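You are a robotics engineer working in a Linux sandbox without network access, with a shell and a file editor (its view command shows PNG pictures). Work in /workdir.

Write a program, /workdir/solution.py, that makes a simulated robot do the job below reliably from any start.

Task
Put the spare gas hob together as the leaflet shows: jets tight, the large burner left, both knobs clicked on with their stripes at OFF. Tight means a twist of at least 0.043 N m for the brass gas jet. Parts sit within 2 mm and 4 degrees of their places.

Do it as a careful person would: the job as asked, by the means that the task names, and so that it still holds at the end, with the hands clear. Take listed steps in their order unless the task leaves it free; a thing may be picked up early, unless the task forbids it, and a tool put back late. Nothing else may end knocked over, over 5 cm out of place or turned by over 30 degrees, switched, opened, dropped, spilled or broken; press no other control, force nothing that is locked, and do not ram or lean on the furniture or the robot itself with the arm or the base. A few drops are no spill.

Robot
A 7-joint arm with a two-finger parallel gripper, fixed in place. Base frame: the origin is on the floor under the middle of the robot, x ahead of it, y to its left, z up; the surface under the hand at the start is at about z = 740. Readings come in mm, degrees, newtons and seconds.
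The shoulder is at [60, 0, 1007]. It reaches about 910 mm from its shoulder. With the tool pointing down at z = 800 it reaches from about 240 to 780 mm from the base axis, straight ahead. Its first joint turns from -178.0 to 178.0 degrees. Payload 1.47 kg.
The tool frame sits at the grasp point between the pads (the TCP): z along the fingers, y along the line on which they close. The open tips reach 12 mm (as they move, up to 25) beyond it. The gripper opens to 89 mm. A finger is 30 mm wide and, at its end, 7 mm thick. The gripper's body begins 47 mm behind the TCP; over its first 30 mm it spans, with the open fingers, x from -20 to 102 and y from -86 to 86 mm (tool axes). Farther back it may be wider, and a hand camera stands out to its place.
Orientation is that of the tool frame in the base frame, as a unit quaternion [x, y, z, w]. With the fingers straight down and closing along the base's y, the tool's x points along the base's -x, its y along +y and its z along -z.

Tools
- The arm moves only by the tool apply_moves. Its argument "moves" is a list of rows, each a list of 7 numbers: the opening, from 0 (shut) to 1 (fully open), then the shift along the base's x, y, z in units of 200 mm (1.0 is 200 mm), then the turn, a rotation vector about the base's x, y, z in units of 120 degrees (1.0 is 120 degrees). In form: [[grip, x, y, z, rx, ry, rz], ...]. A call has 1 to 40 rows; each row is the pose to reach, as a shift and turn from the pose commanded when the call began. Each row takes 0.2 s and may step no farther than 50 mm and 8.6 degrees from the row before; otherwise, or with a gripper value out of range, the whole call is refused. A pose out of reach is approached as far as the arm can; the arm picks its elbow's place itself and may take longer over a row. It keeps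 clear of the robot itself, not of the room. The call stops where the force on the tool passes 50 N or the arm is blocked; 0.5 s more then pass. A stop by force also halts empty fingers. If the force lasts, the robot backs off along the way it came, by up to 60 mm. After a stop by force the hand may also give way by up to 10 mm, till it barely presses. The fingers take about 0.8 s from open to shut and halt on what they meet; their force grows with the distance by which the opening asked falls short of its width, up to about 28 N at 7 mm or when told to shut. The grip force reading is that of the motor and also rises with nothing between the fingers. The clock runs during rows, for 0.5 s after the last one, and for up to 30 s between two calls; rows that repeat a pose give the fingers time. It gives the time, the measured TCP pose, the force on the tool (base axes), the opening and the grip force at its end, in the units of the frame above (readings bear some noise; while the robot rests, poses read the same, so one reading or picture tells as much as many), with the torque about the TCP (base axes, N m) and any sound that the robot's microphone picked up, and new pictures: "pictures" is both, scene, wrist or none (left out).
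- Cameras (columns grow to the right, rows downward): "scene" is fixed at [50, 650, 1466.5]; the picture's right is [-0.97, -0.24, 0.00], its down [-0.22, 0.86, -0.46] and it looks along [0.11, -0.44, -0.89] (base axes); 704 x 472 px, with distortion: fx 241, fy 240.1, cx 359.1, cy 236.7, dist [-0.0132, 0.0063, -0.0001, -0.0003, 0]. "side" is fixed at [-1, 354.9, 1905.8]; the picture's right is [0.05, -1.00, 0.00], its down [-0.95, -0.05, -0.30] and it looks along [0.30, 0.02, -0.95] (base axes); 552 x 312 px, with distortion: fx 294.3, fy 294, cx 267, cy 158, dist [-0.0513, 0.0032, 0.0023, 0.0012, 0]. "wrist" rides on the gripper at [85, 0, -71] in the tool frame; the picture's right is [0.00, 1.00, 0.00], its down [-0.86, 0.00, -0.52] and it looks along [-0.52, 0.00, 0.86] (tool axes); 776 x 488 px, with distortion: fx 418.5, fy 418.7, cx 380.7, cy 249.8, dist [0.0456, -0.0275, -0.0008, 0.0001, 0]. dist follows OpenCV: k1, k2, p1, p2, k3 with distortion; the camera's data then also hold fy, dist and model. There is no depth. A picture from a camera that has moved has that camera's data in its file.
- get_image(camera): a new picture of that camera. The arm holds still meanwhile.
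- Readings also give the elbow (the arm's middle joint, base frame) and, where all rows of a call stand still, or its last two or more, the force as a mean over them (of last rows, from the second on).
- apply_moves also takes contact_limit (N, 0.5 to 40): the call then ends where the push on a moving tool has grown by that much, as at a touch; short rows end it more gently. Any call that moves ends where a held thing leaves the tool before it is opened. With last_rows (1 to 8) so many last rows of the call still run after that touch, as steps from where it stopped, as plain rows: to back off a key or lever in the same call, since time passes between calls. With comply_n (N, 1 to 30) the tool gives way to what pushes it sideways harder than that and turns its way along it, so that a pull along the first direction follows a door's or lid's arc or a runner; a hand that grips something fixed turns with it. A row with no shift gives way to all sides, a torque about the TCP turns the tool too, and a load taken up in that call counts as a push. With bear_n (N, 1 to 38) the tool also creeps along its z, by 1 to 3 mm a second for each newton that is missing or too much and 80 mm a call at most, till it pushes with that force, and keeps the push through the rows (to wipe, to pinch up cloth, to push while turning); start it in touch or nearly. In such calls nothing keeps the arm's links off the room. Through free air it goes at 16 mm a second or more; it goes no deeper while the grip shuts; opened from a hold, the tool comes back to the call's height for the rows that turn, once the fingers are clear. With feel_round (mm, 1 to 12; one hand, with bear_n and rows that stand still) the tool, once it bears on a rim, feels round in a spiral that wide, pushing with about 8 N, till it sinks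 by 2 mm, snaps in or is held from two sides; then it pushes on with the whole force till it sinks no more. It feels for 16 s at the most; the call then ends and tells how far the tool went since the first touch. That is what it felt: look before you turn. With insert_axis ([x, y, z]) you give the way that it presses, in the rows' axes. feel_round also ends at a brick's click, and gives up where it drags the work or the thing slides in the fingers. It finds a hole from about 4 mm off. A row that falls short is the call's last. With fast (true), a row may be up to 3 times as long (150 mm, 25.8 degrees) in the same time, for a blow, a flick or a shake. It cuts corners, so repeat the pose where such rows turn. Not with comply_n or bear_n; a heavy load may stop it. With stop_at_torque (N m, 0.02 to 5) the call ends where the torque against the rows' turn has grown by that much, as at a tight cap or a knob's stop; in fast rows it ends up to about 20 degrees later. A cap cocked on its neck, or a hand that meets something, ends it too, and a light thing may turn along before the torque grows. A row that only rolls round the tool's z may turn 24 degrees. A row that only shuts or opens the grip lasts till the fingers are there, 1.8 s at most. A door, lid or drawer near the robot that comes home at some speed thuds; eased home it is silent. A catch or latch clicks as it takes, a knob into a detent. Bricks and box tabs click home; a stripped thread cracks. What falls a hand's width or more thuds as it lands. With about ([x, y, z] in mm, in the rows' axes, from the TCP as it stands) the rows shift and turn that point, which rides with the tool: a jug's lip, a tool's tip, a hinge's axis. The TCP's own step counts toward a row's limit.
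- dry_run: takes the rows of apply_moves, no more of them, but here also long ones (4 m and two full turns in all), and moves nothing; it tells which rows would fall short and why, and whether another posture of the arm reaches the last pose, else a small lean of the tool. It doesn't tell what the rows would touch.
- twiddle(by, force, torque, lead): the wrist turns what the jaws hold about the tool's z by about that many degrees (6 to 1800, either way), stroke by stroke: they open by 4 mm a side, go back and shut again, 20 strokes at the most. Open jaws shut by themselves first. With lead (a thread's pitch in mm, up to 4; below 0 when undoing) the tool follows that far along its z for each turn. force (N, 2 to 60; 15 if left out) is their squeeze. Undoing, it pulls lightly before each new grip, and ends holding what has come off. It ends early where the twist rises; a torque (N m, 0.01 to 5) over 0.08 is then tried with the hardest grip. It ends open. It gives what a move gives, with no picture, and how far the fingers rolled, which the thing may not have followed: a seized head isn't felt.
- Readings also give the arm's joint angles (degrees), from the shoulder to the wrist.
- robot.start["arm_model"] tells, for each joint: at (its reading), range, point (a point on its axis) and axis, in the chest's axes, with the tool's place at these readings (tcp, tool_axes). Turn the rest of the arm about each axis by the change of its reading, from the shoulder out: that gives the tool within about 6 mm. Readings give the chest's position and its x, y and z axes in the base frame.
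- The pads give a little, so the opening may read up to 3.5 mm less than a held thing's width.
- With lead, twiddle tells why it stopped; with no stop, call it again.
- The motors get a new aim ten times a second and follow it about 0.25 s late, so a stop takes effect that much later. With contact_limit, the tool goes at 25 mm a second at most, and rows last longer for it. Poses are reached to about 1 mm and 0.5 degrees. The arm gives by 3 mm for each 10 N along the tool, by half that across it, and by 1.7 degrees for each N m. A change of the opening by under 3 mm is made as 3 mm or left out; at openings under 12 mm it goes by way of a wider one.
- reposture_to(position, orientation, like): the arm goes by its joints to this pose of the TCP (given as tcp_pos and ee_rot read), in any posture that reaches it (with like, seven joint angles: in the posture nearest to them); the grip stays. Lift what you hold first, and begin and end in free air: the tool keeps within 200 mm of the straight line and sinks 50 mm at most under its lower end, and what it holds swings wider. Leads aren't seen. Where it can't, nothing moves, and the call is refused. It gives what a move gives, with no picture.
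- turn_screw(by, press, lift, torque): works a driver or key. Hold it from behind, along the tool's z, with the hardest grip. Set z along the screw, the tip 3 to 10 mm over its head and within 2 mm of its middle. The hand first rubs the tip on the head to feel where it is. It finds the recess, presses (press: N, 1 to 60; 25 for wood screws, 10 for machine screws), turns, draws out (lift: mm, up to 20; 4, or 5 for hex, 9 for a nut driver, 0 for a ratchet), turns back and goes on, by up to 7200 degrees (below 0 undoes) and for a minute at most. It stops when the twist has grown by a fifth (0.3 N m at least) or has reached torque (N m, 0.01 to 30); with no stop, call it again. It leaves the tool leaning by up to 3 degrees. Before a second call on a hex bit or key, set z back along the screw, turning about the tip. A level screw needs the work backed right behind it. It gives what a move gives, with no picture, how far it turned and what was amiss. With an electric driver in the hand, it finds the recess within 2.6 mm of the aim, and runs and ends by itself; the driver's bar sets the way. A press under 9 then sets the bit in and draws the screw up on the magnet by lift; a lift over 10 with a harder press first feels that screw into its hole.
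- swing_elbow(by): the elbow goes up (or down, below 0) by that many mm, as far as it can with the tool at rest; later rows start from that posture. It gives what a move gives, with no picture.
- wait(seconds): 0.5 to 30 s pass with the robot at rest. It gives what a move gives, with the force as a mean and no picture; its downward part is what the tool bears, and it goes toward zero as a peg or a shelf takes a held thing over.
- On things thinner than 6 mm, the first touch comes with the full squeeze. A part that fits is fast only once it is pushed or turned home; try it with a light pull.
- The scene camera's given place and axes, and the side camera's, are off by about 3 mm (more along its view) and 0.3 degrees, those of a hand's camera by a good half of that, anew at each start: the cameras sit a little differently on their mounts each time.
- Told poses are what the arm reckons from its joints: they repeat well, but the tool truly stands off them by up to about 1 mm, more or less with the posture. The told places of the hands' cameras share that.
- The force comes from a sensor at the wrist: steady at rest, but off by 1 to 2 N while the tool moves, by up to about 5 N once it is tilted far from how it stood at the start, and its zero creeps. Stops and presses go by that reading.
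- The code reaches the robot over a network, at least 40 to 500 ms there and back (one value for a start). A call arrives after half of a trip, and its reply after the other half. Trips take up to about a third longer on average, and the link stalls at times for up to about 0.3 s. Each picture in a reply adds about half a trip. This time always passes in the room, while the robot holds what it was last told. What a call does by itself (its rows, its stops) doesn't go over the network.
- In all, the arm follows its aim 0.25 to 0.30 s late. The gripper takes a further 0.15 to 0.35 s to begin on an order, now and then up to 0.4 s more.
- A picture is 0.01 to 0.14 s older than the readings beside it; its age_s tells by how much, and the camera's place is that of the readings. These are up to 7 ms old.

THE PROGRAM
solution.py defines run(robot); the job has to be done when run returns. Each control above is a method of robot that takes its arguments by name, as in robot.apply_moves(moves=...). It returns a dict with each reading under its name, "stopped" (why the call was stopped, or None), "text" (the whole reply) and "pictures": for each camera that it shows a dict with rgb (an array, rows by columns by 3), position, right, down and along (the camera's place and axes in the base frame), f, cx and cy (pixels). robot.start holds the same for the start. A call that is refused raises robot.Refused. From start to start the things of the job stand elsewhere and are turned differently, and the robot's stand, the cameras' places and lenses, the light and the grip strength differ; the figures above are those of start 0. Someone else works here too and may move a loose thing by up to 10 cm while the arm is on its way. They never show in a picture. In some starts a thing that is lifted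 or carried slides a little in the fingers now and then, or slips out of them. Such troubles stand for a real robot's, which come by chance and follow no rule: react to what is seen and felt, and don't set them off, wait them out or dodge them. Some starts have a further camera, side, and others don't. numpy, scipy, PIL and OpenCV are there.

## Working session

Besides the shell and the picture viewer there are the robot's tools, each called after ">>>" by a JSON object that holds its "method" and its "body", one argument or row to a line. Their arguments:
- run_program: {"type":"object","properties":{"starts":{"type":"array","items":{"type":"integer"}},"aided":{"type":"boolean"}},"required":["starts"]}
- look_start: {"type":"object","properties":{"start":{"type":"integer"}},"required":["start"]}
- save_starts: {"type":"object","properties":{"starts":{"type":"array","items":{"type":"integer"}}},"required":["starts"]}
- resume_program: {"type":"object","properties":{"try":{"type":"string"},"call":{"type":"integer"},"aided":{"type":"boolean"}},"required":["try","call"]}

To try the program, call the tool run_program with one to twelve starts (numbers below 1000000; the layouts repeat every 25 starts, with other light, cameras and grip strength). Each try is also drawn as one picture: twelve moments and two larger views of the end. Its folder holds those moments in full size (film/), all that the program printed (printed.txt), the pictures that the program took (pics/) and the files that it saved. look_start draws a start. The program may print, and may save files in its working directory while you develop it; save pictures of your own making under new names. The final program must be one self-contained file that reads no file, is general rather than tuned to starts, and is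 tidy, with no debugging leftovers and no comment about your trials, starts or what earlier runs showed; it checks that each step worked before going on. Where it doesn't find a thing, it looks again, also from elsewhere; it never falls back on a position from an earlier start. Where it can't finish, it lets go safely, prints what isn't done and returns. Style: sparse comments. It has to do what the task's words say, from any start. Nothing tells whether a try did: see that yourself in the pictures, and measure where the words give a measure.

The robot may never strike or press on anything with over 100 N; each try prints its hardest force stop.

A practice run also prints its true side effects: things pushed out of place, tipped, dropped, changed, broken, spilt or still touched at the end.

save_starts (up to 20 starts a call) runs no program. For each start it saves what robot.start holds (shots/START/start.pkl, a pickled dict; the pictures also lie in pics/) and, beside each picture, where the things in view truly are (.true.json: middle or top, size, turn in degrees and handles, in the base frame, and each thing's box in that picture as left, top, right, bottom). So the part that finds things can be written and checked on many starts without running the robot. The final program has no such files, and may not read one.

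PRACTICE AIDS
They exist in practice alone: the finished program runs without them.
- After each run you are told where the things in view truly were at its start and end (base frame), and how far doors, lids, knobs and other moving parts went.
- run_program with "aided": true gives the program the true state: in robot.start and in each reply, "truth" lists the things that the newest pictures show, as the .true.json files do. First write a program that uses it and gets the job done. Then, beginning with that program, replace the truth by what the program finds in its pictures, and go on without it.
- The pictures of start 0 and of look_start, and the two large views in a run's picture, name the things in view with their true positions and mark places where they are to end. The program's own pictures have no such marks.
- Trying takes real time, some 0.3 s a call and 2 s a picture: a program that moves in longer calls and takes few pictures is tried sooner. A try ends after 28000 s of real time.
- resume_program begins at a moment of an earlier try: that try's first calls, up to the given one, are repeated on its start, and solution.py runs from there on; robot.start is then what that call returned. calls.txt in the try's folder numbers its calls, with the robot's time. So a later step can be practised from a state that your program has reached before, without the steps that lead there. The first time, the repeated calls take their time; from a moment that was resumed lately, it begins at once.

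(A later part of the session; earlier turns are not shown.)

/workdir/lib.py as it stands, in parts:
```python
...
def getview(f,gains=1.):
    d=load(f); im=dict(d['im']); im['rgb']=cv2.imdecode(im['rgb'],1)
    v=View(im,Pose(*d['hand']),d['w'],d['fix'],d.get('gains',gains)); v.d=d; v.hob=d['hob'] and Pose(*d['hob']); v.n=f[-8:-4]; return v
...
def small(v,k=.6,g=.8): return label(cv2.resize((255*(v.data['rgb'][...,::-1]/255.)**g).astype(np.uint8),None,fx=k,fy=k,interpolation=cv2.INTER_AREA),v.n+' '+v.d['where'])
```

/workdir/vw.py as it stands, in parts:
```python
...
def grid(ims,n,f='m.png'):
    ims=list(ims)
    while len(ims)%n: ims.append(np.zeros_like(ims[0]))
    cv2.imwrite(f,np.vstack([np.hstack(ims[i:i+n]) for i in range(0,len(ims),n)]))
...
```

```bash
cd /workdir && ls runs/023_start65 | head -20; grep -E "sits_right|lower_home|in_hand|examine|DONE|!!" runs/023_start65/log.txt | cut -c1-200
```

```text
calls.txt
film
film.png
log.txt
pics
printed.txt
solution.py
v0003.pkl
v0005.pkl
v0007.pkl
v0009.pkl
v0011.pkl
v0013.pkl
v0015.pkl
v0017.pkl
v0019.pkl
v0021.pkl
v0023.pkl
v0025.pkl
v0027.pkl
30 PIC find.examine.look_at
## examine jet at [11.0, -306.0, -50.0] -> [392.7, 127.6, 747.0] up 0 err [0.9, -0.7, -0.0] true tilt 90 yaw 24.0 mine -156.0
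53 PIC find.examine.look_at
## examine jet at [0.0, -105.0, 0.0] -> [598.2, 138.3, 797.0] up 0 err [-0.1, -0.6, 0.0] true tilt 90 yaw 176.0 mine 88.0
69 PIC find.examine.look_at
## examine jet at [-2.0, -106.0, 0.0] -> [597.8, 129.9, 790.0] up 1 err [-0.2, -0.1, 0.0] true tilt 0 yaw 99.0 mine 0.0
## in_hand jet shift [-0.8, -0.2, -0.0] tilt 0.0 share 1.00 TRUE shift [0.1, -0.1, 0.0] tilt 0
## in_hand jet shift [-0.1, -0.5, 0.0] tilt 0.7 share 0.96 TRUE shift [-0.5, -0.7, 1.1] tilt 0
83 put_in_place.lower_home.go t 122.3 [710.9, 207.7, 830.7] F [0.3, -0.4, 0.4] Mz 0.0 w 14.0 q [20, 52, -5, 62, 4, 66, -2] 
84 lower_home.lower.go t 124.2 [710.8, 206.9, 823.0] F [0.1, -0.4, 0.5] Mz 0.02 w 14.0 q [20, 52, -5, 63, 4, 65, -2] stopped in row 6: TOUCH
## lower_home short 3.1
100 PIC sits_right.watch_hob.look_at
## sits_right jet -1 True err [-0.1, 0.0, 0.0] true tilt 0 yaw 102.0 mine -4.6 z [790.0, 808.0]
## fit DONE jet -1 setbacks 0.5 t 213.6 cpu 10
103 PIC find.examine.look_at
## examine jet at [103.0, -236.0, -50.0] -> [459.5, 31.2, 747.0] up 0 err [0.1, 0.2, 0.0] true tilt 90 yaw 86.0 mine -94.0
126 PIC find.examine.look_at
## examine jet at [0.0, -105.0, 0.0] -> [598.1, 136.1, 797.0] up 0 err [-0.6, 0.1, -0.0] true tilt 90 yaw 176.0 mine 86.0
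!! advance stopped in row 1: the held thing left the tool; the commanded pose is now the measured one
142 PIC find.examine.look_at
145 PIC find.examine.look_at
## examine jet at [1.0, -107.0, 0.0] -> [574.2, 87.9, 797.0] up 0 err [0.3, -0.5, -0.0] true tilt 90 yaw 128.0 mine -142.0
164 PIC find.examine.look_at
## examine jet at [-0.0, -105.0, 0.0] -> [599.2, 136.2, 797.0] up 0 err [-0.1, -0.8, -0.0] true tilt 90 yaw -4.0 mine 88.0
181 PIC find.examine.look_at
## examine jet at [1.0, -105.0, 0.0] -> [599.3, 127.6, 790.0] up 1 err [-0.7, -0.4, 0.0] true tilt 0 yaw -34.0 mine 0.0
## in_hand jet shift [-1.3, 0.2, 0.0] tilt -1.0 share 0.96 TRUE shift [0.8, 0.4, -0.4] tilt 0
## in_hand jet shift [-1.0, -0.1, 0.0] tilt 0.1 share 0.93 TRUE shift [0.0, -0.3, -0.7] tilt 0
192 put_in_place.lower_home.go t 349.4 [695.9, 31.2, 828.9] F [-0.2, -0.7, -0.7] Mz 0.02 w 13.7 q [16, 42, -18, 82, 14, 59, -8] 
193 lower_home.lower.go t 351.2 [697.0, 31.7, 822.9] F [-0.2, -0.3, 0.4] Mz 0.01 w 13.7 q [16, 43, -18, 82, 14, 58, -8] stopped in row 6: TOUCH
## lower_home short 3.1
210 PIC sits_right.watch_hob.look_at
## sits_right jet 1 True err [-0.2, -0.3, 0.0] true tilt 0 yaw -30.0 mine -4.6 z [790.0, 808.0]
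## fit DONE jet 1 setbacks 1.75 t 440.2 cpu 22
213 PIC find.examine.look_at
## examine mixing tube at [-45.0, -241.0, -50.0] -> [467.8, 183.0, 740.0] up 1 err [-0.2, -0.0, 0.0] true tilt 0 yaw -177.0 mine 0.0
## in_hand mixing tube shift [0.8, -0.4, -0.0] tilt 0.4 share 1.00 TRUE shift [0.2, -0.0, 0.5] tilt 0
## in_hand mixing tube shift [0.3, -0.4, -0.0] tilt 0.4 share 0.93 TRUE shift [-0.5, 0.0, 0.9] tilt 0
230 put_in_place.lower_home.go t 466.6 [711.1, 207.2, 846.0] F [-0.5, -0.4, 0.1] Mz 0.01 w 25.6 q [14, 51, 6, 61, -5, 68, 2] 
231 lower_home.lower.go t 470.8 [710.9, 207.4, 823.1] F [-0.4, -0.7, 0.9] Mz 0.02 w 25.6 q [14, 52, 6, 62, -5, 65, 2] stopped in row 17: TOUCH
## lower_home short 0.4
235 PIC sits_right.watch_hob.look_at
## sits_right mixing tube -1 True err [-0.1, -1.0, 0.0] true tilt 0 yaw 176.0 mine -4.6 z [790.0, 816.0]
## fit DONE mixing tube -1 setbacks 0 t 476.0 cpu 29
238 PIC find.examine.look_at
## examine mixing tube at [136.0, -186.0, -50.0] -> [508.3, -1.7, 740.0] up 1 err [-0.7, 0.3, 0.0] true tilt 0 yaw 5.0 mine 0.0
## in_hand mixing tube shift [-0.8, -0.3, -0.0] tilt -0.8 share 1.00 TRUE shift [0.3, 0.3, -0.2] tilt 0
## in_hand mixing tube shift [-0.8, -0.1, 0.0] tilt -0.8 share 1.00 TRUE shift [0.2, -0.0, 0.1] tilt 0
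250 put_in_place.lower_home.go t 500.3 [697.8, 31.6, 845.7] F [-0.1, -0.6, 0.3] Mz 0.02 w 25.9 q [3, 40, 0, 80, 0, 60, 0] 
251 lower_home.lower.go t 504.3 [697.5, 31.6, 822.6] F [-0.3, -0.7, 2.0] Mz 0.01 w 25.9 q [3, 42, 0, 82, 0, 57, 0] 
## lower_home short -1.6
255 PIC sits_right.watch_hob.look_at
## sits_right mixing tube 1 True err [-0.1, -0.4, 0.0] true tilt 0 yaw 8.0 mine -4.6 z [790.0, 816.0]
## fit DONE mixing tube 1 setbacks 0 t 508.4 cpu 36
258 PIC find.examine.look_at
## examine drip ring at [-325.0, -213.0, -50.0] -> [519.2, 459.2, 740.0] up 1 err [-0.8, 0.2, 0.5] true tilt 0 yaw 37.0 mine 0.0
## in_hand drip ring shift [-2.0, -0.6, 0.0] tilt -0.2 share 0.98 TRUE shift [-2.1, -0.1, -0.4] tilt 0
## in_hand drip ring shift [-0.4, 0.7, -0.0] tilt 1.2 share 0.81 TRUE shift [-1.8, 0.6, 1.7] tilt 1
275 put_in_place.lower_home.go t 533.7 [727.5, 155.9, 851.6] F [-0.5, -0.8, 0.3] Mz 0.02 w 4.0 q [10, 51, 6, 60, -5, 69, -2] 
276 lower_home.lower.go t 535.5 [727.1, 155.2, 846.1] F [-0.4, -0.8, 0.2] Mz 0.01 w 4.0 q [10, 52, 6, 60, -5, 68, -2] stopped in row 6: TOUCH
277 advance.put_in_place.lower_home t 542.4 [727.8, 156.2, 821.4] F [-0.5, -1.1, 1.3] Mz 0.02 w 4.0 q [10, 54, 6, 60, -5, 66, -2] the tool went since the first touch: [-0.5, 0.8, -24.0] stopped in row
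278 lower_home.lower.go t 543.7 [727.8, 156.3, 821.4] F [-0.1, -0.8, 1.1] Mz 0.01 w 4.0 q [10, 54, 6, 60, -5, 66, -2] stopped in row 2: TOUCH
## lower_home short 0.3
282 PIC sits_right.watch_hob.look_at
## sits_right drip ring -1 True err [0.8, 0.1, 0.5] true tilt 0 yaw 12.0 mine -4.6 z [790.0, 805.0]
## fit DONE drip ring -1 setbacks 0 t 548.7 cpu 39
285 PIC find.examine.look_at
## examine drip ring at [306.0, -212.0, -50.0] -> [468.4, -168.4, 740.0] up 1 err [-0.6, -0.4, 0.5] true tilt 0 yaw -96.0 mine 0.0
## in_hand drip ring shift [-2.0, -0.5, -0.0] tilt -0.7 share 0.99 TRUE shift [-1.0, 0.1, -0.5] tilt 0
## in_hand drip ring shift [-1.1, 0.9, -0.0] tilt -0.2 share 0.73 TRUE shift [-1.1, 0.6, 1.6] tilt 1
302 put_in_place.lower_home.go t 571.3 [699.2, -22.0, 851.2] F [-0.5, -1.0, -1.0] Mz 0.01 w 3.6 q [1, 40, -4, 80, 3, 61, -6] 
303 lower_home.lower.go t 573.2 [699.3, -22.1, 846.4] F [0.1, -0.9, 0.1] Mz 0.02 w 3.6 q [1, 40, -4, 80, 3, 60, -7] stopped in row 6: TOUCH
304 advance.put_in_place.lower_home t 579.0 [699.7, -21.4, 821.4] F [-0.6, -1.1, 0.7] Mz 0.01 w 3.6 q [1, 42, -4, 81, 3, 57, -7] the tool went since the first touch: [-0.8, 1.1, -23.9] stopped in row 
305 lower_home.lower.go t 580.2 [699.9, -21.4, 821.4] F [-0.1, -1.2, 0.6] Mz 0.01 w 3.6 q [1, 42, -4, 81, 3, 57, -6] stopped in row 2: TOUCH
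## lower_home short 0.3
309 PIC sits_right.watch_hob.look_at
## sits_right drip ring 1 True err [0.8, -0.3, 0.5] true tilt 0 yaw -73.0 mine -4.6 z [790.0, 805.0]
## fit DONE drip ring 1 setbacks 0 t 585.2 cpu 41
312 PIC find.examine.look_at
## examine large crown at [388.0, -89.0, -50.0] -> [583.6, -261.6, 740.0] up 1 err [-0.4, -0.6, 0.0] true tilt 0 yaw 142.0 mine 0.0
## in_hand large crown shift [-0.9, -0.2, -0.0] tilt -0.5 share 0.94 TRUE shift [-0.2, -0.6, 0.2] tilt 0
## in_hand large crown shift [-0.9, -0.3, -0.0] tilt 0.7 share 0.93 TRUE shift [0.3, -0.3, 0.4] tilt 0
329 put_in_place.lower_home.go t 612.3 [711.0, 206.6, 846.0] F [0.0, -1.0, -0.2] Mz 0.01 w 56.9 q [16, 51, 3, 61, -2, 68, 1] 
330 lower_home.lower.go t 615.6 [711.5, 206.6, 832.6] F [0.1, -1.0, 1.2] Mz 0.01 w 56.9 q [16, 52, 3, 62, -2, 66, 1] stopped in row 11: TOUCH
## lower_home short 0.4
334 PIC sits_right.watch_hob.look_at
## sits_right large crown -1 True err [-0.1, 0.2, 0.0] true tilt 0 yaw -174.0 mine -4.6 z [808.0, 826.0]
## fit DONE large crown -1 setbacks 0 t 619.9 cpu 43
337 PIC find.examine.look_at
## examine small crown at [-455.0, -162.0, -50.0] -> [580.2, 583.5, 740.0] up 1 err [-0.8, -0.5, 0.0] true tilt 0 yaw -84.0 mine 0.0
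## in_hand small crown shift [0.4, -0.3, 0.1] tilt -0.2 share 0.89 TRUE shift [0.4, -0.4, 0.1] tilt 0
## in_hand small crown shift [-0.8, 0.4, -0.3] tilt -2.0 share 0.86 TRUE shift [-0.1, 1.1, -0.7] tilt 0
349 put_in_place.lower_home.go t 643.2 [697.4, 32.6, 851.9] F [-0.4, -1.3, -0.2] Mz 0.07 w 40.9 q [3, 28, 0, 107, 0, 25, 1] 
350 lower_home.lower.go t 646.2 [697.7, 32.4, 838.0] F [0.0, -1.1, 0.8] Mz 0.07 w 40.9 q [3, 29, 0, 107, 0, 24, 1] stopped in row 11: TOUCH
## lower_home short -0.1
354 PIC sits_right.watch_hob.look_at
## sits_right small crown 1 True err [-0.1, -1.2, 0.0] true tilt 0 yaw -130.0 mine -4.6 z [808.0, 826.0]
## fit DONE small crown 1 setbacks 0 t 649.9 cpu 46
357 PIC find.examine.look_at
## examine large cap at [461.0, -183.0, -50.0] -> [482.5, -325.8, 740.0] up 1 err [-0.5, -0.8, -0.5] true tilt 0 yaw -133.0 mine 0.0
## in_hand large cap shift [-0.1, 0.9, -0.0] tilt -1.2 share 0.91 TRUE shift [-0.1, -0.3, -0.7] tilt 0
## in_hand large cap shift [0.1, -0.1, 0.0] tilt -0.3 share 0.89 TRUE shift [1.2, -0.2, -0.2] tilt 0
374 put_in_place.lower_home.go t 674.9 [711.3, 207.5, 858.4] F [0.3, -1.0, -0.6] Mz 0.01 w 59.6 q [16, 50, 3, 60, -2, 69, 1] 
375 lower_home.lower.go t 677.3 [711.5, 207.6, 845.3] F [0.3, -0.9, -0.6] Mz 0.01 w 59.6 q [16, 51, 3, 61, -3, 68, 1] 
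## lower_home short -2.1
379 PIC sits_right.watch_hob.look_at
## sits_right large cap -1 True err [-1.2, -0.8, 3.5] true tilt 0 yaw -78.0 mine -4.6 z [816.0, 831.0]
## fit DONE large cap -1 setbacks 0 t 681.0 cpu 48
382 PIC find.examine.look_at
## examine small cap at [-490.0, -294.0, -50.0] -> [450.8, 630.9, 740.0] up 1 err [-0.2, -0.1, -0.5] true tilt 0 yaw 76.0 mine 0.0
## in_hand small cap shift [1.3, -0.7, 0.2] tilt 2.3 share 0.86 TRUE shift [1.2, -0.3, 0.4] tilt 0
## in_hand small cap shift [1.5, -0.2, 0.3] tilt 2.9 share 0.97 TRUE shift [1.2, -0.4, 0.5] tilt 1
398 put_in_place.lower_home.go t 709.1 [696.7, 31.3, 863.7] F [0.4, -0.9, -0.4] Mz 0.04 w 43.2 q [5, 31, -2, 95, 2, 44, -1] 
399 lower_home.lower.go t 711.7 [697.4, 32.0, 853.7] F [-0.1, -0.8, 1.2] Mz 0.04 w 43.2 q [5, 32, -2, 95, 2, 43, -1] stopped in row 9: TOUCH
## lower_home short 1.1
403 PIC sits_right.watch_hob.look_at
## sits_right small cap 1 True err [-1.2, -0.3, -0.5] true tilt 0 yaw 36.0 mine -4.6 z [820.0, 835.0]
## fit DONE small cap 1 setbacks 0 t 715.8 cpu 50
405 PIC find.examine.look_at
## examine pan support at [-367.0, 42.0, -50.0] -> [776.0, 478.8, 740.0] up 1 err [-1.0, -0.2, 0.0] true tilt 0 yaw -47.0 mine 43.4
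417 PIC find.examine.look_at
## examine pan support at [-364.0, -117.0, -50.0] -> [616.0, 492.2, 740.0] up 1 err [-1.0, 0.2, 0.0] true tilt 0 yaw -47.0 mine 43.3
## in_hand pan support shift [-1.1, 0.6, 0.0] tilt 0.2 share 0.63 TRUE shift [1.0, -0.4, -0.7] tilt 0
## in_hand pan support shift [-0.9, -0.1, -0.0] tilt -1.0 share 0.53 TRUE shift [0.5, -0.4, -0.6] tilt 0
428 put_in_place.lower_home.go t 760.1 [669.0, 209.8, 871.5] F [-0.4, -3.1, -3.1] Mz -0.09 w 7.9 q [19, 39, 0, 77, 0, 64, 24] 
429 lower_home.lower.go t 761.8 [670.0, 209.8, 868.4] F [0.8, -3.2, -2.2] Mz -0.08 w 7.9 q [20, 40, -1, 77, 0, 63, 24] stopped in row 6: TOUCH
430 advance.put_in_place.lower_home t 766.6 [667.8, 206.0, 861.7] F [0.4, -2.1, 1.5] Mz 0.07 w 7.9 q [18, 38, 0, 82, 2, 58, 23] the tool went since the first touch: [-2.3, -4.1, -6.7] stopped in row 3
431 lower_home.lower.go t 767.3 [667.8, 206.0, 861.7] F [0.9, -1.4, -1.8] Mz 0.04 w 7.9 q [18, 38, 0, 82, 2, 58, 23] stopped in row 1: TOUCH
432 advance.put_in_place.lower_home t 784.5 [673.0, 204.9, 862.4] F [-4.5, -1.0, 0.6] Mz -0.13 w 7.9 q [18, 39, 0, 79, 2, 60, 25] the tool went since the first touch: [4.9, -0.9, 0.8]
433 lower_home.lower.go t 785.6 [673.1, 205.0, 862.4] F [-2.8, -0.7, -0.3] Mz -0.12 w 7.9 q [18, 39, 0, 79, 2, 60, 25] stopped in row 3: TOUCH
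## lower_home short 4.0
437 PIC sits_right.watch_hob.look_at
## sits_right pan support -1 True err [-4.2, 6.1, -4.0] true tilt 3 yaw -98.0 mine -4.6 z [790.0, 855.0]
## fit DONE pan support -1 setbacks 0.25 t 790.6 cpu 57
439 PIC find.examine.look_at
## examine pan support at [371.0, 47.0, -50.0] -> [719.8, -254.5, 740.0] up 1 err [-1.2, -0.5, 0.0] true tilt 0 yaw -94.0 mine 86.3
## in_hand pan support shift [-1.1, 0.4, 0.0] tilt -0.9 share 0.46 TRUE shift [-0.1, -0.8, -0.4] tilt 0
## in_hand pan support shift [-1.2, -0.2, -0.0] tilt -1.1 share 0.54 TRUE shift [0.5, -0.6, -0.7] tilt 0
450 put_in_place.lower_home.go t 813.7 [655.4, 34.8, 871.6] F [0.4, -0.4, -3.7] Mz 0.0 w 7.9 q [5, 30, -2, 93, 1, 58, 7] 
451 lower_home.lower.go t 817.0 [655.7, 34.9, 858.2] F [0.5, -0.5, -2.1] Mz 0.0 w 7.9 q [5, 30, -2, 94, 1, 56, 7] stopped in row 11: TOUCH
## lower_home short -0.3
455 PIC sits_right.watch_hob.look_at
## sits_right pan support 1 True err [-1.3, -0.3, 0.0] true tilt 0 yaw -94.0 mine -4.6 z [790.0, 846.0]
## fit DONE pan support 1 setbacks 0 t 820.5 cpu 63
458 PIC find.examine.look_at
## examine knob at [-178.0, -233.0, -50.0] -> [484.4, 310.3, 740.0] up 1 err [-0.6, 0.3, 0.5] true tilt 0 yaw 34.0 mine 124.4
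## in_hand knob shift [2.7, -0.5, 0.0] tilt 3.4 share 0.91 TRUE shift [-0.1, -0.0, -0.4] tilt 0
## in_hand knob shift [1.7, -0.2, -0.0] tilt 3.7 share 0.88 TRUE shift [-0.8, -0.2, 0.3] tilt 0
470 put_in_place.lower_home.go t 844.3 [592.8, 216.5, 844.2] F [0.2, -0.6, 0.2] Mz -0.01 w 12.1 q [21, 28, 1, 101, 0, 52, 27] 
471 lower_home.lower.go t 847.1 [593.6, 216.5, 832.1] F [3.7, -1.1, 0.6] Mz 0.02 w 12.1 q [21, 29, 1, 101, -1, 50, 27] stopped in row 11: TOUCH
## lower_home short 1.2
478 PIC sits_right.watch_hob.look_at
## sits_right knob -1 True err [0.0, 0.4, 0.5] true tilt 0 yaw -95.0 mine -4.5 z [792.0, 819.0]
## fit DONE knob -1 setbacks 0 t 862.2 cpu 66
482 PIC find.examine.look_at
## examine knob at [165.0, -248.0, -50.0] -> [444.2, -25.8, 740.0] up 1 err [0.2, 0.2, 0.5] true tilt 0 yaw -105.0 mine -14.8
## in_hand knob shift [2.2, 0.3, -0.0] tilt 3.9 share 0.86 TRUE shift [0.7, 0.4, -0.6] tilt 0
## in_hand knob shift [-0.0, 0.0, -0.0] tilt 0.0 share 0.00 TRUE shift [-0.2, -0.5, 5.3] tilt 0
!! advance the knob has slid in the fingers
504 PIC find.examine.look_at
## examine knob at [0.0, -105.0, 0.0] -> [599.0, 127.1, 790.0] up 1 err [0.0, 0.1, 0.5] true tilt 0 yaw -95.0 mine -4.6
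## in_hand knob shift [3.0, -0.3, 0.0] tilt 4.1 share 0.84 TRUE shift [0.2, 0.4, -0.9] tilt 0
## in_hand knob shift [2.4, 0.1, 0.0] tilt 3.9 share 0.86 TRUE shift [0.4, 0.5, -0.6] tilt 0
516 put_in_place.lower_home.go t 910.5 [579.5, 41.7, 844.4] F [0.4, -0.3, 0.4] Mz 0.01 w 12.1 q [-3, 18, 8, 115, -4, 47, 12] 
517 lower_home.lower.go t 912.5 [579.7, 41.6, 837.6] F [0.5, -0.3, 0.5] Mz 0.01 w 12.1 q [-3, 19, 8, 115, -4, 46, 12] stopped in row 7: TOUCH
518 advance.put_in_place.lower_home t 916.5 [579.4, 41.3, 831.6] F [0.4, -0.5, 1.3] Mz 0.0 w 12.1 q [-3, 20, 8, 115, -4, 45, 12] the tool went since the first touch: [-0.2, -0.3, -5.8] stopped in row 
519 lower_home.lower.go t 917.7 [579.5, 41.3, 831.6] F [0.4, -0.5, 1.0] Mz 0.0 w 12.1 q [-3, 20, 8, 115, -4, 45, 12] stopped in row 2: TOUCH
## lower_home short 0.8
526 PIC sits_right.watch_hob.look_at
536 PIC sits_right.watch_hob.look_at
## sits_right knob 1 True err [-1.0, 1.8, 0.5] true tilt 0 yaw -95.0 mine -4.5 z [792.0, 819.0]
## fit DONE knob 1 setbacks 1 t 944.8 cpu 73
```

```bash
cd /workdir && cat lib.py jlib.py ctx.sh brief.sh; ./brief.sh 023
```

```text
import glob,json,pickle,time,sys
exec(''.join(open(f'/workdir/src/{n}.py').read() for n in ('a_geom','c_vision','d_hob','e_parts')))
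from vw import grid
def load(f): return pickle.load(open(f,'rb'))
KINDS={'brass gas jet':JET,'mixing tube':TUBE,'steel drip ring':RING,'large burner crown':LARGE_CROWN,'small burner crown':SMALL_CROWN,'large burner cap':LARGE_CAP,'small burner cap':SMALL_CAP,'iron pan support':SUPPORT,'black gas knob':KNOB}
def draw(v,outline,pose,half,size=220,g=.7):
    c=pose.p+pose.R@outline[:,:3].mean(0); u=v.project(c); s=size/(2*half*v.data['f']/((c-v.eye)@v.axes[2]))
    M=np.array([[s,0,size/2-s*u[0]],[0,s,size/2-s*u[1]]])
    a=(255*(cv2.warpAffine(v.data['rgb'][...,::-1],M,(size,size),flags=cv2.INTER_CUBIC)/255.)**g).astype(np.uint8)
    N=outline[:,3:6]@pose.R.T; f=((v.eye-pose.p-outline[:,:3]@pose.R.T)*N).sum(1)>0
    for q in v.project(pose.p+(outline[:,:3]-np.outer(outline[:,6]*f,UP))@pose.R.T):
        x,y=(M@[*q,1]).round().astype(int)
        if 0<=x<size and 0<=y<size: a[y:y+2,x:x+2]=(0,255,0)
    return a
def label(a,t,y=12): cv2.putText(a,t,(2,y),0,.42,(0,0,0),3); cv2.putText(a,t,(2,y),0,.42,(0,255,255)); return a
PARTS={p.name:p for p in KINDS.values()}
def getview(f,gains=1.):
    d=load(f); im=dict(d['im']); im['rgb']=cv2.imdecode(im['rgb'],1)
    v=View(im,Pose(*d['hand']),d['w'],d['fix'],d.get('gains',gains)); v.d=d; v.hob=d['hob'] and Pose(*d['hob']); v.n=f[-8:-4]; return v
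def pics(run,key=''):
    out=[]
    for l in open(f'/workdir/runs/{run}/log.txt'):
        if ' PIC ' in l and key in l: out.append(f'/workdir/runs/{run}/v{int(l.split()[0]):04d}.pkl')
    return out
def small(v,k=.6,g=.8): return label(cv2.resize((255*(v.data['rgb'][...,::-1]/255.)**g).astype(np.uint8),None,fx=k,fy=k,interpolation=cv2.INTER_AREA),v.n+' '+v.d['where'])
import glob,json,pickle,time,sys
exec(''.join(open(f'/workdir/src/{n}.py').read() for n in ('a_geom','b_arm','c_vision','d_hob','e_parts','f_job')))
exec(open('/workdir/lib.py').read().split('\n',2)[2])
class Stub:
    start=dict(width=89,tcp_pos=[450,0,1093],ee_rot=[0,1,0,0],pictures={})
def job_at(v):
    j=Job(Stub()); j.hob=v.hob; j.fix=v.d['fix']; j.fitted=[(PARTS[n],s) for n,s in v.d['fitted']]; return j
#!/bin/bash
# ctx.sh RUN FROM TO : log between two call numbers
awk -v a=$2 -v b=$3 '$1+0>0{last=$1} last>=a && last<=b' runs/$1/log.txt | sed -E 's/ q \[[^]]*\]//; s/Mz \S+ //' | cut -c1-${4:-170}
#!/bin/bash
# brief.sh RUN : troubles, slides and odd things of each start of a run
for d in runs/$1*; do echo "== $d $(tail -1 $d/printed.txt)"; python3 - $d <<'P'
import sys,re
for l in open(sys.argv[1]+'/log.txt'):
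    l=l.rstrip()
    if l.startswith('!!') or 'left the tool' in l or 'REFUSED' in l or 'thud' in l or 'crack' in l or 'hook failed' in l: print('  ',l[:170])
    elif l.startswith('## in_hand'):
        m=re.search(r'TRUE shift \[(.*)\] tilt (\S+)',l)
        if m:
            x,y,z=map(float,m[1].split(','))
            if max(abs(x),abs(z))>2.6 or float(m[2])>2: print('  ',l)
    elif l.startswith('## sits_right') and 'False' in l: print('  ',l)
    elif l.startswith('## examine'):
        m=re.search(r'err \[(.*?)\]',l)
        if m and max(abs(float(v)) for v in m[1].split(','))>2.4: print('  ',l)
P
done
== runs/023_start12 calls 604 pictures 139 time 1011.0
   145 advance.tip_jet.go t 272.8 [399.3, 415.7, 840.0] F [-0.4, 0.2, 2.0] Mz -0.01 w 0.0 q [16, 43, 15, 97, 53, 81, -138] stopped in row 1: the held thing left the tool
   !! advance stopped in row 1: the held thing left the tool; the commanded pose is now the measured one
   236 carry.travel.go t 466.3 [377.6, 431.8, 868.3] F [0.9, 0.7, 0.5] Mz 0.0 w 0.0 q [28, 21, 28, 109, -12, 53, 6] heard: thud stopped in row 4: the held thing left the too
   !! advance stopped in row 4: the held thing left the tool; the commanded pose is now the measured one
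   !! advance stopped in row 2: the force on the tool passed its limit at 50 N (the readings are from after the stop); the commanded pose is now the measured one
   !! advance the mixing tube has slid in the fingers
   371 travel.rise.go t 633.0 [677.4, 11.0, 809.6] F [0.6, 0.9, 0.4] Mz -0.01 w 0.0 q [8, 39, -9, 90, 7, 52, -5] stops so far: 1, the hardest at 50 N stopped in row 1: the h
   !! advance stopped in row 1: the held thing left the tool; the commanded pose is now the measured one
   ## in_hand small cap shift [2.8, 0.1, 0.0] tilt 4.2 share 0.85 TRUE shift [0.2, 1.2, 3.2] tilt 0
   !! advance the small cap does not go down on its seat
== runs/023_start50 calls 472 pictures 107 time 850.4
== runs/023_start51 calls 516 pictures 121 time 902.8
   ## in_hand large cap shift [-0.4, -0.5, -0.0] tilt -8.5 share 0.26 TRUE shift [-0.6, -0.4, 5.0] tilt 0
   !! advance the large cap has slid in the fingers
   ## in_hand large cap shift [2.5, 0.2, 0.0] tilt 2.9 share 0.59 TRUE shift [0.3, 0.0, 3.3] tilt 0
   !! advance the large cap has slid in the fingers
== runs/023_start52 calls 498 pictures 125 time 884.1
   !! advance the small cap has slid in the fingers
== runs/023_start53 calls 512 pictures 133 time 852.7
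   193 carry.travel.go t 425.3 [633.8, -20.8, 868.0] F [0.1, -0.3, -0.2] Mz 0.02 w 0.0 q [-33, 31, 37, 99, -22, 58, 45] stopped in row 7: the held thing left the tool
   !! advance stopped in row 7: the held thing left the tool; the commanded pose is now the measured one
   !! advance the large cap is no longer where it was
   366 travel.rise.go t 672.8 [501.4, 547.1, 884.0] F [0.1, -0.3, -0.1] Mz 0.02 w 16.3 q [46, 59, 13, 42, -11, 80, 19] heard: thud stopped in row 2: the held thing left the 
   !! advance stopped in row 2: the held thing left the tool; the commanded pose is now the measured one
   !! advance the small cap is not to be found
== runs/023_start57 calls 432 pictures 102 time 804.9
== runs/023_start59 calls 598 pictures 147 time 1018.7
   !! advance the fingers did not get the large crown
   ## in_hand knob shift [4.2, 0.1, 0.0] tilt 1.9 share 0.91 TRUE shift [-0.3, 0.3, 4.3] tilt 1
   !! advance the knob does not go down on its seat
== runs/023_start6 calls 466 pictures 111 time 901.3
== runs/023_start60 calls 567 pictures 137 time 1004.5
   ## examine jet at [118.0, -282.0, -50.0] -> [216.5, -281.8, 747.0] up 0 err [0.5, -2.5, 0.0] true tilt 90 yaw 1.0 mine -178.0
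   ## in_hand drip ring shift [0.5, -0.3, -0.0] tilt -0.2 share 0.25 TRUE shift [0.4, 0.6, 8.6] tilt 2
   !! advance the drip ring has slid in the fingers
   !! advance the drip ring has slid in the fingers
   368 travel.rise.go t 690.1 [637.8, 13.0, 815.1] F [-0.2, -0.4, 0.0] Mz 0.01 w 30.0 q [-2, 31, 4, 101, -3, 48, 2] stopped in row 1: the held thing left the tool
   !! advance stopped in row 1: the held thing left the tool; the commanded pose is now the measured one
   ## in_hand small crown shift [2.9, 0.7, -0.0] tilt 2.6 share 0.87 TRUE shift [-1.0, 0.2, 3.1] tilt 1
   !! advance the small crown has slid in the fingers
== runs/023_start61 calls 513 pictures 127 time 900.4
   !! advance the jet is no longer where it was
== runs/023_start63 calls 515 pictures 128 time 961.2
   104 carry.travel.go t 225.4 [555.1, 33.0, 846.4] F [-0.4, 0.1, -0.2] Mz -0.01 w 0.0 q [6, 14, -2, 120, 1, 46, 82] stopped in row 10: the held thing left the tool
   !! advance stopped in row 10: the held thing left the tool; the commanded pose is now the measured one
   !! advance the fingers met something beside the jet
   !! advance the fingers met something beside the jet
   !! advance the jet has slid in the fingers
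   394 travel.rise.go t 737.3 [599.2, 406.5, 848.4] F [-0.4, 0.0, -0.3] Mz -0.01 w 0.0 q [32, 49, 8, 65, -7, 66, 12] stopped in row 1: the held thing left the tool
   !! advance stopped in row 1: the held thing left the tool; the commanded pose is now the measured one
   ## in_hand knob shift [3.6, 0.3, 0.0] tilt 2.6 share 0.91 TRUE shift [-1.3, -0.0, 3.0] tilt 1
   !! advance the knob does not go down on its seat
== runs/023_start65 calls 537 pictures 131 time 945.7
   136 advance.tip_jet.go t 271.0 [595.5, 106.6, 840.3] F [-0.9, -0.9, -0.8] Mz -0.11 w 0.0 q [-33, 39, 26, 108, 59, 66, -137] stopped in row 1: the held thing left the tool
   !! advance stopped in row 1: the held thing left the tool; the commanded pose is now the measured one
   ## in_hand knob shift [-0.0, 0.0, -0.0] tilt 0.0 share 0.00 TRUE shift [-0.2, -0.5, 5.3] tilt 0
   !! advance the knob has slid in the fingers
```

```bash
cd /workdir && ./ctx.sh 023_start65 326 380 200; cat > t21.py <<'E'
from lib import *
ims=[]
for n in (334,348,354,373,379,437):
    try: v=getview(f'runs/023_start65/v{n:04d}.pkl')
    except Exception as e: print(n,e); continue
    ims.append(small(v)); print(n,[(t['name'],t['centre'],t['tilt']) for t in v.d['T'] if 'large' in t['name']])
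cv2.imwrite('m.png',grid(ims,3))
E
python3 t21.py
```

```text
326 PIC advance.put_in_place.carry_to_hob
327 carry.travel.go t 611.1 [711.0, 206.7, 861.6] F [-0.2, -1.3, -0.1] w 56.9 
328 PIC advance.put_in_place.carry_to_hob
## in_hand large crown shift [-0.9, -0.2, -0.0] tilt -0.5 share 0.94 TRUE shift [-0.2, -0.6, 0.2] tilt 0
## in_hand large crown shift [-0.9, -0.3, -0.0] tilt 0.7 share 0.93 TRUE shift [0.3, -0.3, 0.4] tilt 0
329 put_in_place.lower_home.go t 612.3 [711.0, 206.6, 846.0] F [0.0, -1.0, -0.2] w 56.9 
330 lower_home.lower.go t 615.6 [711.5, 206.6, 832.6] F [0.1, -1.0, 1.2] w 56.9 stopped in row 11: TOUCH
## lower_home short 0.4
331 put_in_place.let_go.grip t 617.6 [711.5, 206.2, 831.4] F [-0.1, -1.1, 0.7] w 66.1 
332 look_at.rise.go t 618.5 [710.3, 206.8, 854.6] F [-0.4, -1.3, 0.0] w 66.1 
333 look_at.travel.go t 619.9 [606.0, 159.2, 928.0] F [-0.4, -1.9, 0.2] w 2.9 
334 PIC sits_right.watch_hob.look_at
## track_hob True 2 [703.9, 119.5, 790.0] -94.58 err [-1.7, -0.5] -0.58
## sits_right large crown -1 True err [-0.1, 0.2, 0.0] true tilt 0 yaw -174.0 mine -4.6 z [808.0, 826.0]
## fit DONE large crown -1 setbacks 0 t 619.9 cpu 43
335 look_at.travel.go t 625.6 [562.4, 563.8, 868.2] F [-0.5, -1.6, 0.4] w 88.7 
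336 look_at.travel.go t 627.2 [561.9, 566.1, 825.9] F [-0.6, -1.7, 0.5] w 88.7 
337 PIC find.examine.look_at
## examine small crown at [-455.0, -162.0, -50.0] -> [580.2, 583.5, 740.0] up 1 err [-0.8, -0.5, 0.0] true tilt 0 yaw -84.0 mine 0.0
## choose_grasp twist 0 pitch 20 roll 0 slack 21 intr 0
338 grip.rise.go t 628.3 [561.1, 565.8, 867.1] F [-0.2, -1.2, -0.2] w 88.7 
339 grip.travel.go t 630.4 [580.9, 584.1, 867.0] F [-0.4, -1.3, 0.5] w 53.6 
340 grip.travel.go t 631.5 [580.6, 584.2, 798.7] F [-0.2, -1.3, 1.1] w 53.6 
341 PIC advance.grip
342 grip.lower.go t 634.9 [580.4, 584.0, 769.6] F [-0.4, -1.0, 0.5] w 53.6 
343 advance.grip.grip t 636.6 [580.5, 584.0, 770.1] F [-0.5, -1.0, 0.5] w 40.9 
344 PIC advance
345 travel.rise.go t 637.6 [579.7, 583.6, 807.1] F [-0.4, -1.0, -1.1] w 40.9 
346 travel.rise.go t 638.7 [580.1, 584.2, 876.3] F [0.0, -1.4, 0.0] w 40.9 
347 carry.travel.go t 642.0 [697.9, 33.1, 876.5] F [-0.6, -1.0, 0.2] w 40.9 
348 PIC advance.put_in_place.carry_to_hob
## in_hand small crown shift [0.4, -0.3, 0.1] tilt -0.2 share 0.89 TRUE shift [0.4, -0.4, 0.1] tilt 0
## in_hand small crown shift [-0.8, 0.4, -0.3] tilt -2.0 share 0.86 TRUE shift [-0.1, 1.1, -0.7] tilt 0
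349 put_in_place.lower_home.go t 643.2 [697.4, 32.6, 851.9] F [-0.4, -1.3, -0.2] w 40.9 
350 lower_home.lower.go t 646.2 [697.7, 32.4, 838.0] F [0.0, -1.1, 0.8] w 40.9 stopped in row 11: TOUCH
## lower_home short -0.1
351 put_in_place.let_go.grip t 647.4 [697.7, 32.5, 838.0] F [0.0, -1.1, 0.7] w 50.0 
352 look_at.rise.go t 648.2 [697.0, 31.9, 867.0] F [-0.2, -0.9, 0.3] w 50.0 
353 look_at.travel.go t 649.9 [600.2, 82.9, 928.6] F [-0.1, -1.3, 0.6] w 3.6 
354 PIC sits_right.watch_hob.look_at
## track_hob True 3 [703.9, 119.5, 790.0] -94.57 err [-1.7, -0.5] -0.57
## sits_right small crown 1 True err [-0.1, -1.2, 0.0] true tilt 0 yaw -130.0 mine -4.6 z [808.0, 826.0]
## fit DONE small crown 1 setbacks 0 t 649.9 cpu 46
355 look_at.travel.go t 654.5 [462.4, -308.7, 868.6] F [0.1, -0.9, 0.8] w 88.7 
356 look_at.travel.go t 655.3 [463.9, -308.4, 824.2] F [0.3, -0.4, 0.9] w 88.7 
357 PIC find.examine.look_at
## examine large cap at [461.0, -183.0, -50.0] -> [482.5, -325.8, 740.0] up 1 err [-0.5, -0.8, -0.5] true tilt 0 yaw -133.0 mine 0.0
## choose_grasp twist 0 pitch 0 roll 0 slack 190 intr 0
358 grip.rise.go t 656.5 [463.1, -308.0, 867.9] F [0.3, -0.8, 0.8] w 88.7 
359 grip.travel.go t 657.9 [481.7, -326.1, 867.9] F [-0.2, -0.5, 1.0] w 72.0 
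360 grip.travel.go t 658.9 [483.0, -326.0, 790.2] F [0.3, -0.9, 0.8] w 72.0 
361 PIC advance.grip
362 grip.lower.go t 661.5 [482.9, -325.6, 767.6] F [-0.1, -0.6, 0.7] w 72.0 
363 advance.grip.grip t 663.2 [482.9, -325.4, 767.5] F [-0.2, -0.8, 0.8] w 59.6 
364 PIC advance
365 travel.rise.go t 664.4 [482.4, -325.4, 807.7] F [0.3, -0.5, -0.5] w 59.6 
366 travel.rise.go t 665.5 [482.8, -325.6, 874.3] F [0.1, -1.0, -0.5] w 59.6 
367 carry.travel.go t 668.7 [711.0, 206.9, 873.8] F [0.5, -0.5, -0.7] w 59.6 
368 PIC advance.put_in_place.carry_to_hob
## hob_unmoved False 0
369 travel.rise.go t 669.7 [711.0, 207.3, 879.5] F [0.3, -0.7, -0.9] w 59.6 
370 carry.travel.go t 671.9 [579.2, 110.2, 880.5] F [0.2, -0.9, -0.3] w 59.6 
371 PIC advance.put_in_place.carry_to_hob
372 carry.travel.go t 673.7 [711.1, 207.4, 873.0] F [-0.1, -0.5, -0.9] w 59.6 
373 PIC advance.put_in_place.carry_to_hob
## in_hand large cap shift [-0.1, 0.9, -0.0] tilt -1.2 share 0.91 TRUE shift [-0.1, -0.3, -0.7] tilt 0
## in_hand large cap shift [0.1, -0.1, 0.0] tilt -0.3 share 0.89 TRUE shift [1.2, -0.2, -0.2] tilt 0
374 put_in_place.lower_home.go t 674.9 [711.3, 207.5, 858.4] F [0.3, -1.0, -0.6] w 59.6 
375 lower_home.lower.go t 677.3 [711.5, 207.6, 845.3] F [0.3, -0.9, -0.6] w 59.6 
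## lower_home short -2.1
376 put_in_place.let_go.grip t 678.6 [711.6, 207.8, 845.5] F [0.6, -0.7, 0.7] w 68.8 
377 look_at.rise.go t 679.6 [710.8, 207.3, 868.1] F [0.4, -0.9, 0.4] w 68.8 
378 look_at.travel.go t 681.0 [606.9, 159.5, 928.8] F [0.0, -1.3, 0.8] w 2.9 
379 PIC sits_right.watch_hob.look_at
## track_hob True 2 [703.8, 119.4, 790.0] -94.57 err [-1.8, -0.6] -0.57
## sits_right large cap -1 True err [-1.2, -0.8, 3.5] true tilt 0 yaw -78.0 mine -4.6 z [816.0, 831.0]
## fit DONE large cap -1 setbacks 0 t 681.0 cpu 48
380 look_at.travel.go t 685.3 [436.2, 609.2, 877.2] F [-0.2, -0.8, 0.8] w 88.7 
334 [('large burner crown', [711.0, 207.0, 817.0], 0), ('large burner cap', [483.0, -325.0, 748.0], 0)]
348 [('large burner crown', [711.0, 207.0, 817.0], 0), ('large burner cap', [483.0, -325.0, 748.0], 0)]
354 [('large burner crown', [709.0, 167.0, 812.0], 158), ('large burner cap', [483.0, -325.0, 748.0], 0)]
373 [('large burner crown', [709.0, 167.0, 812.0], 158), ('large burner cap', [712.0, 208.0, 853.0], 0)]
379 [('large burner crown', [709.0, 167.0, 812.0], 158), ('large burner cap', [712.0, 208.0, 824.0], 0)]
437 [('large burner crown', [709.0, 167.0, 812.0], 159), ('large burner cap', [711.0, 207.0, 824.0], 0)]Traceback (most recent call last):
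  File "/workdir/t21.py", line 7, in <module>
    cv2.imwrite('m.png',grid(ims,3))
    ~~~~~~~~~~~^^^^^^^^^^^^^^^^^^^^^
cv2.error: OpenCV(4.12.0) /io/opencv/modules/imgcodecs/src/loadsave.cpp:1146: error: (-215:Assertion failed) !_img.empty() in function 'imwrite'
```

```bash
cd /workdir && cat vw.py; sed -i 's/^cv2.imwrite.*/grid(ims,3)/' t21.py; python3 t21.py >/dev/null; cat runs/023_start65/printed.txt; sed -n 345,356p runs/023_start65/calls.txt | cut -c1-200
```

```text
import pickle,cv2,numpy as np,json
def load(f): return pickle.load(open(f,'rb'))
def proj(im,P):
    P=np.atleast_2d(P)-im['position']; x=P@im['right']/(P@im['along']); y=P@im['down']/(P@im['along'])
    k1,k2,p1,p2,k3=im.get('dist',[0]*5); r=x*x+y*y; g=1+k1*r+k2*r*r+k3*r**3
    return np.c_[im['cx']+im['f']*(x*g+2*p1*x*y+p2*(r+2*x*x)),im['cy']+im.get('fy',im['f'])*(y*g+p1*(r+2*y*y)+2*p2*x*y)]
def crop(im,P,mm,out=400,gamma=1):
    u=proj(im,P)[0]; d=(np.array(P)-im['position'])@im['along']; s=out/(mm*im['f']/d)
    M=np.array([[s,0,out/2-s*u[0]],[0,s,out/2-s*u[1]]])
    o=cv2.warpAffine(im['rgb'][...,::-1],M,(out,out),flags=cv2.INTER_CUBIC)
    return (255*(o/255.)**gamma).astype(np.uint8)
def grid(ims,n,f='m.png'):
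    ims=list(ims)
    while len(ims)%n: ims.append(np.zeros_like(ims[0]))
    cv2.imwrite(f,np.vstack([np.hstack(ims[i:i+n]) for i in range(0,len(ims),n)]))
def ortho(im,c,yaw,z,sx,sy,res):
    from base import Rz
    xs=np.arange(-sx/2,sx/2+1e-6,res); ys=np.arange(sy/2,-sy/2-1e-6,-res)
    X,Y=np.meshgrid(xs,ys); P=np.c_[X.ravel(),Y.ravel(),0*X.ravel()]@Rz(yaw).T+[c[0],c[1],z]
    u=proj(im,P).astype(np.float32).reshape(*X.shape,2)
    return cv2.remap(im['rgb'],u[...,0],u[...,1],cv2.INTER_LINEAR),P.reshape(*X.shape,3)
stopped in row 1: the held thing left the tool; the commanded pose is now the measured one; trying again
the knob has slid in the fingers; trying again
calls 537 pictures 131 time 945.7
345 637.6 s apply_moves
346 638.7 s apply_moves
347 642.0 s apply_moves
348 642.1 s get_image
349 643.2 s apply_moves
350 646.2 s apply_moves
351 647.4 s apply_moves
352 648.2 s apply_moves
353 649.9 s apply_moves
354 650.0 s get_image
355 654.5 s apply_moves
356 655.3 s apply_moves
```

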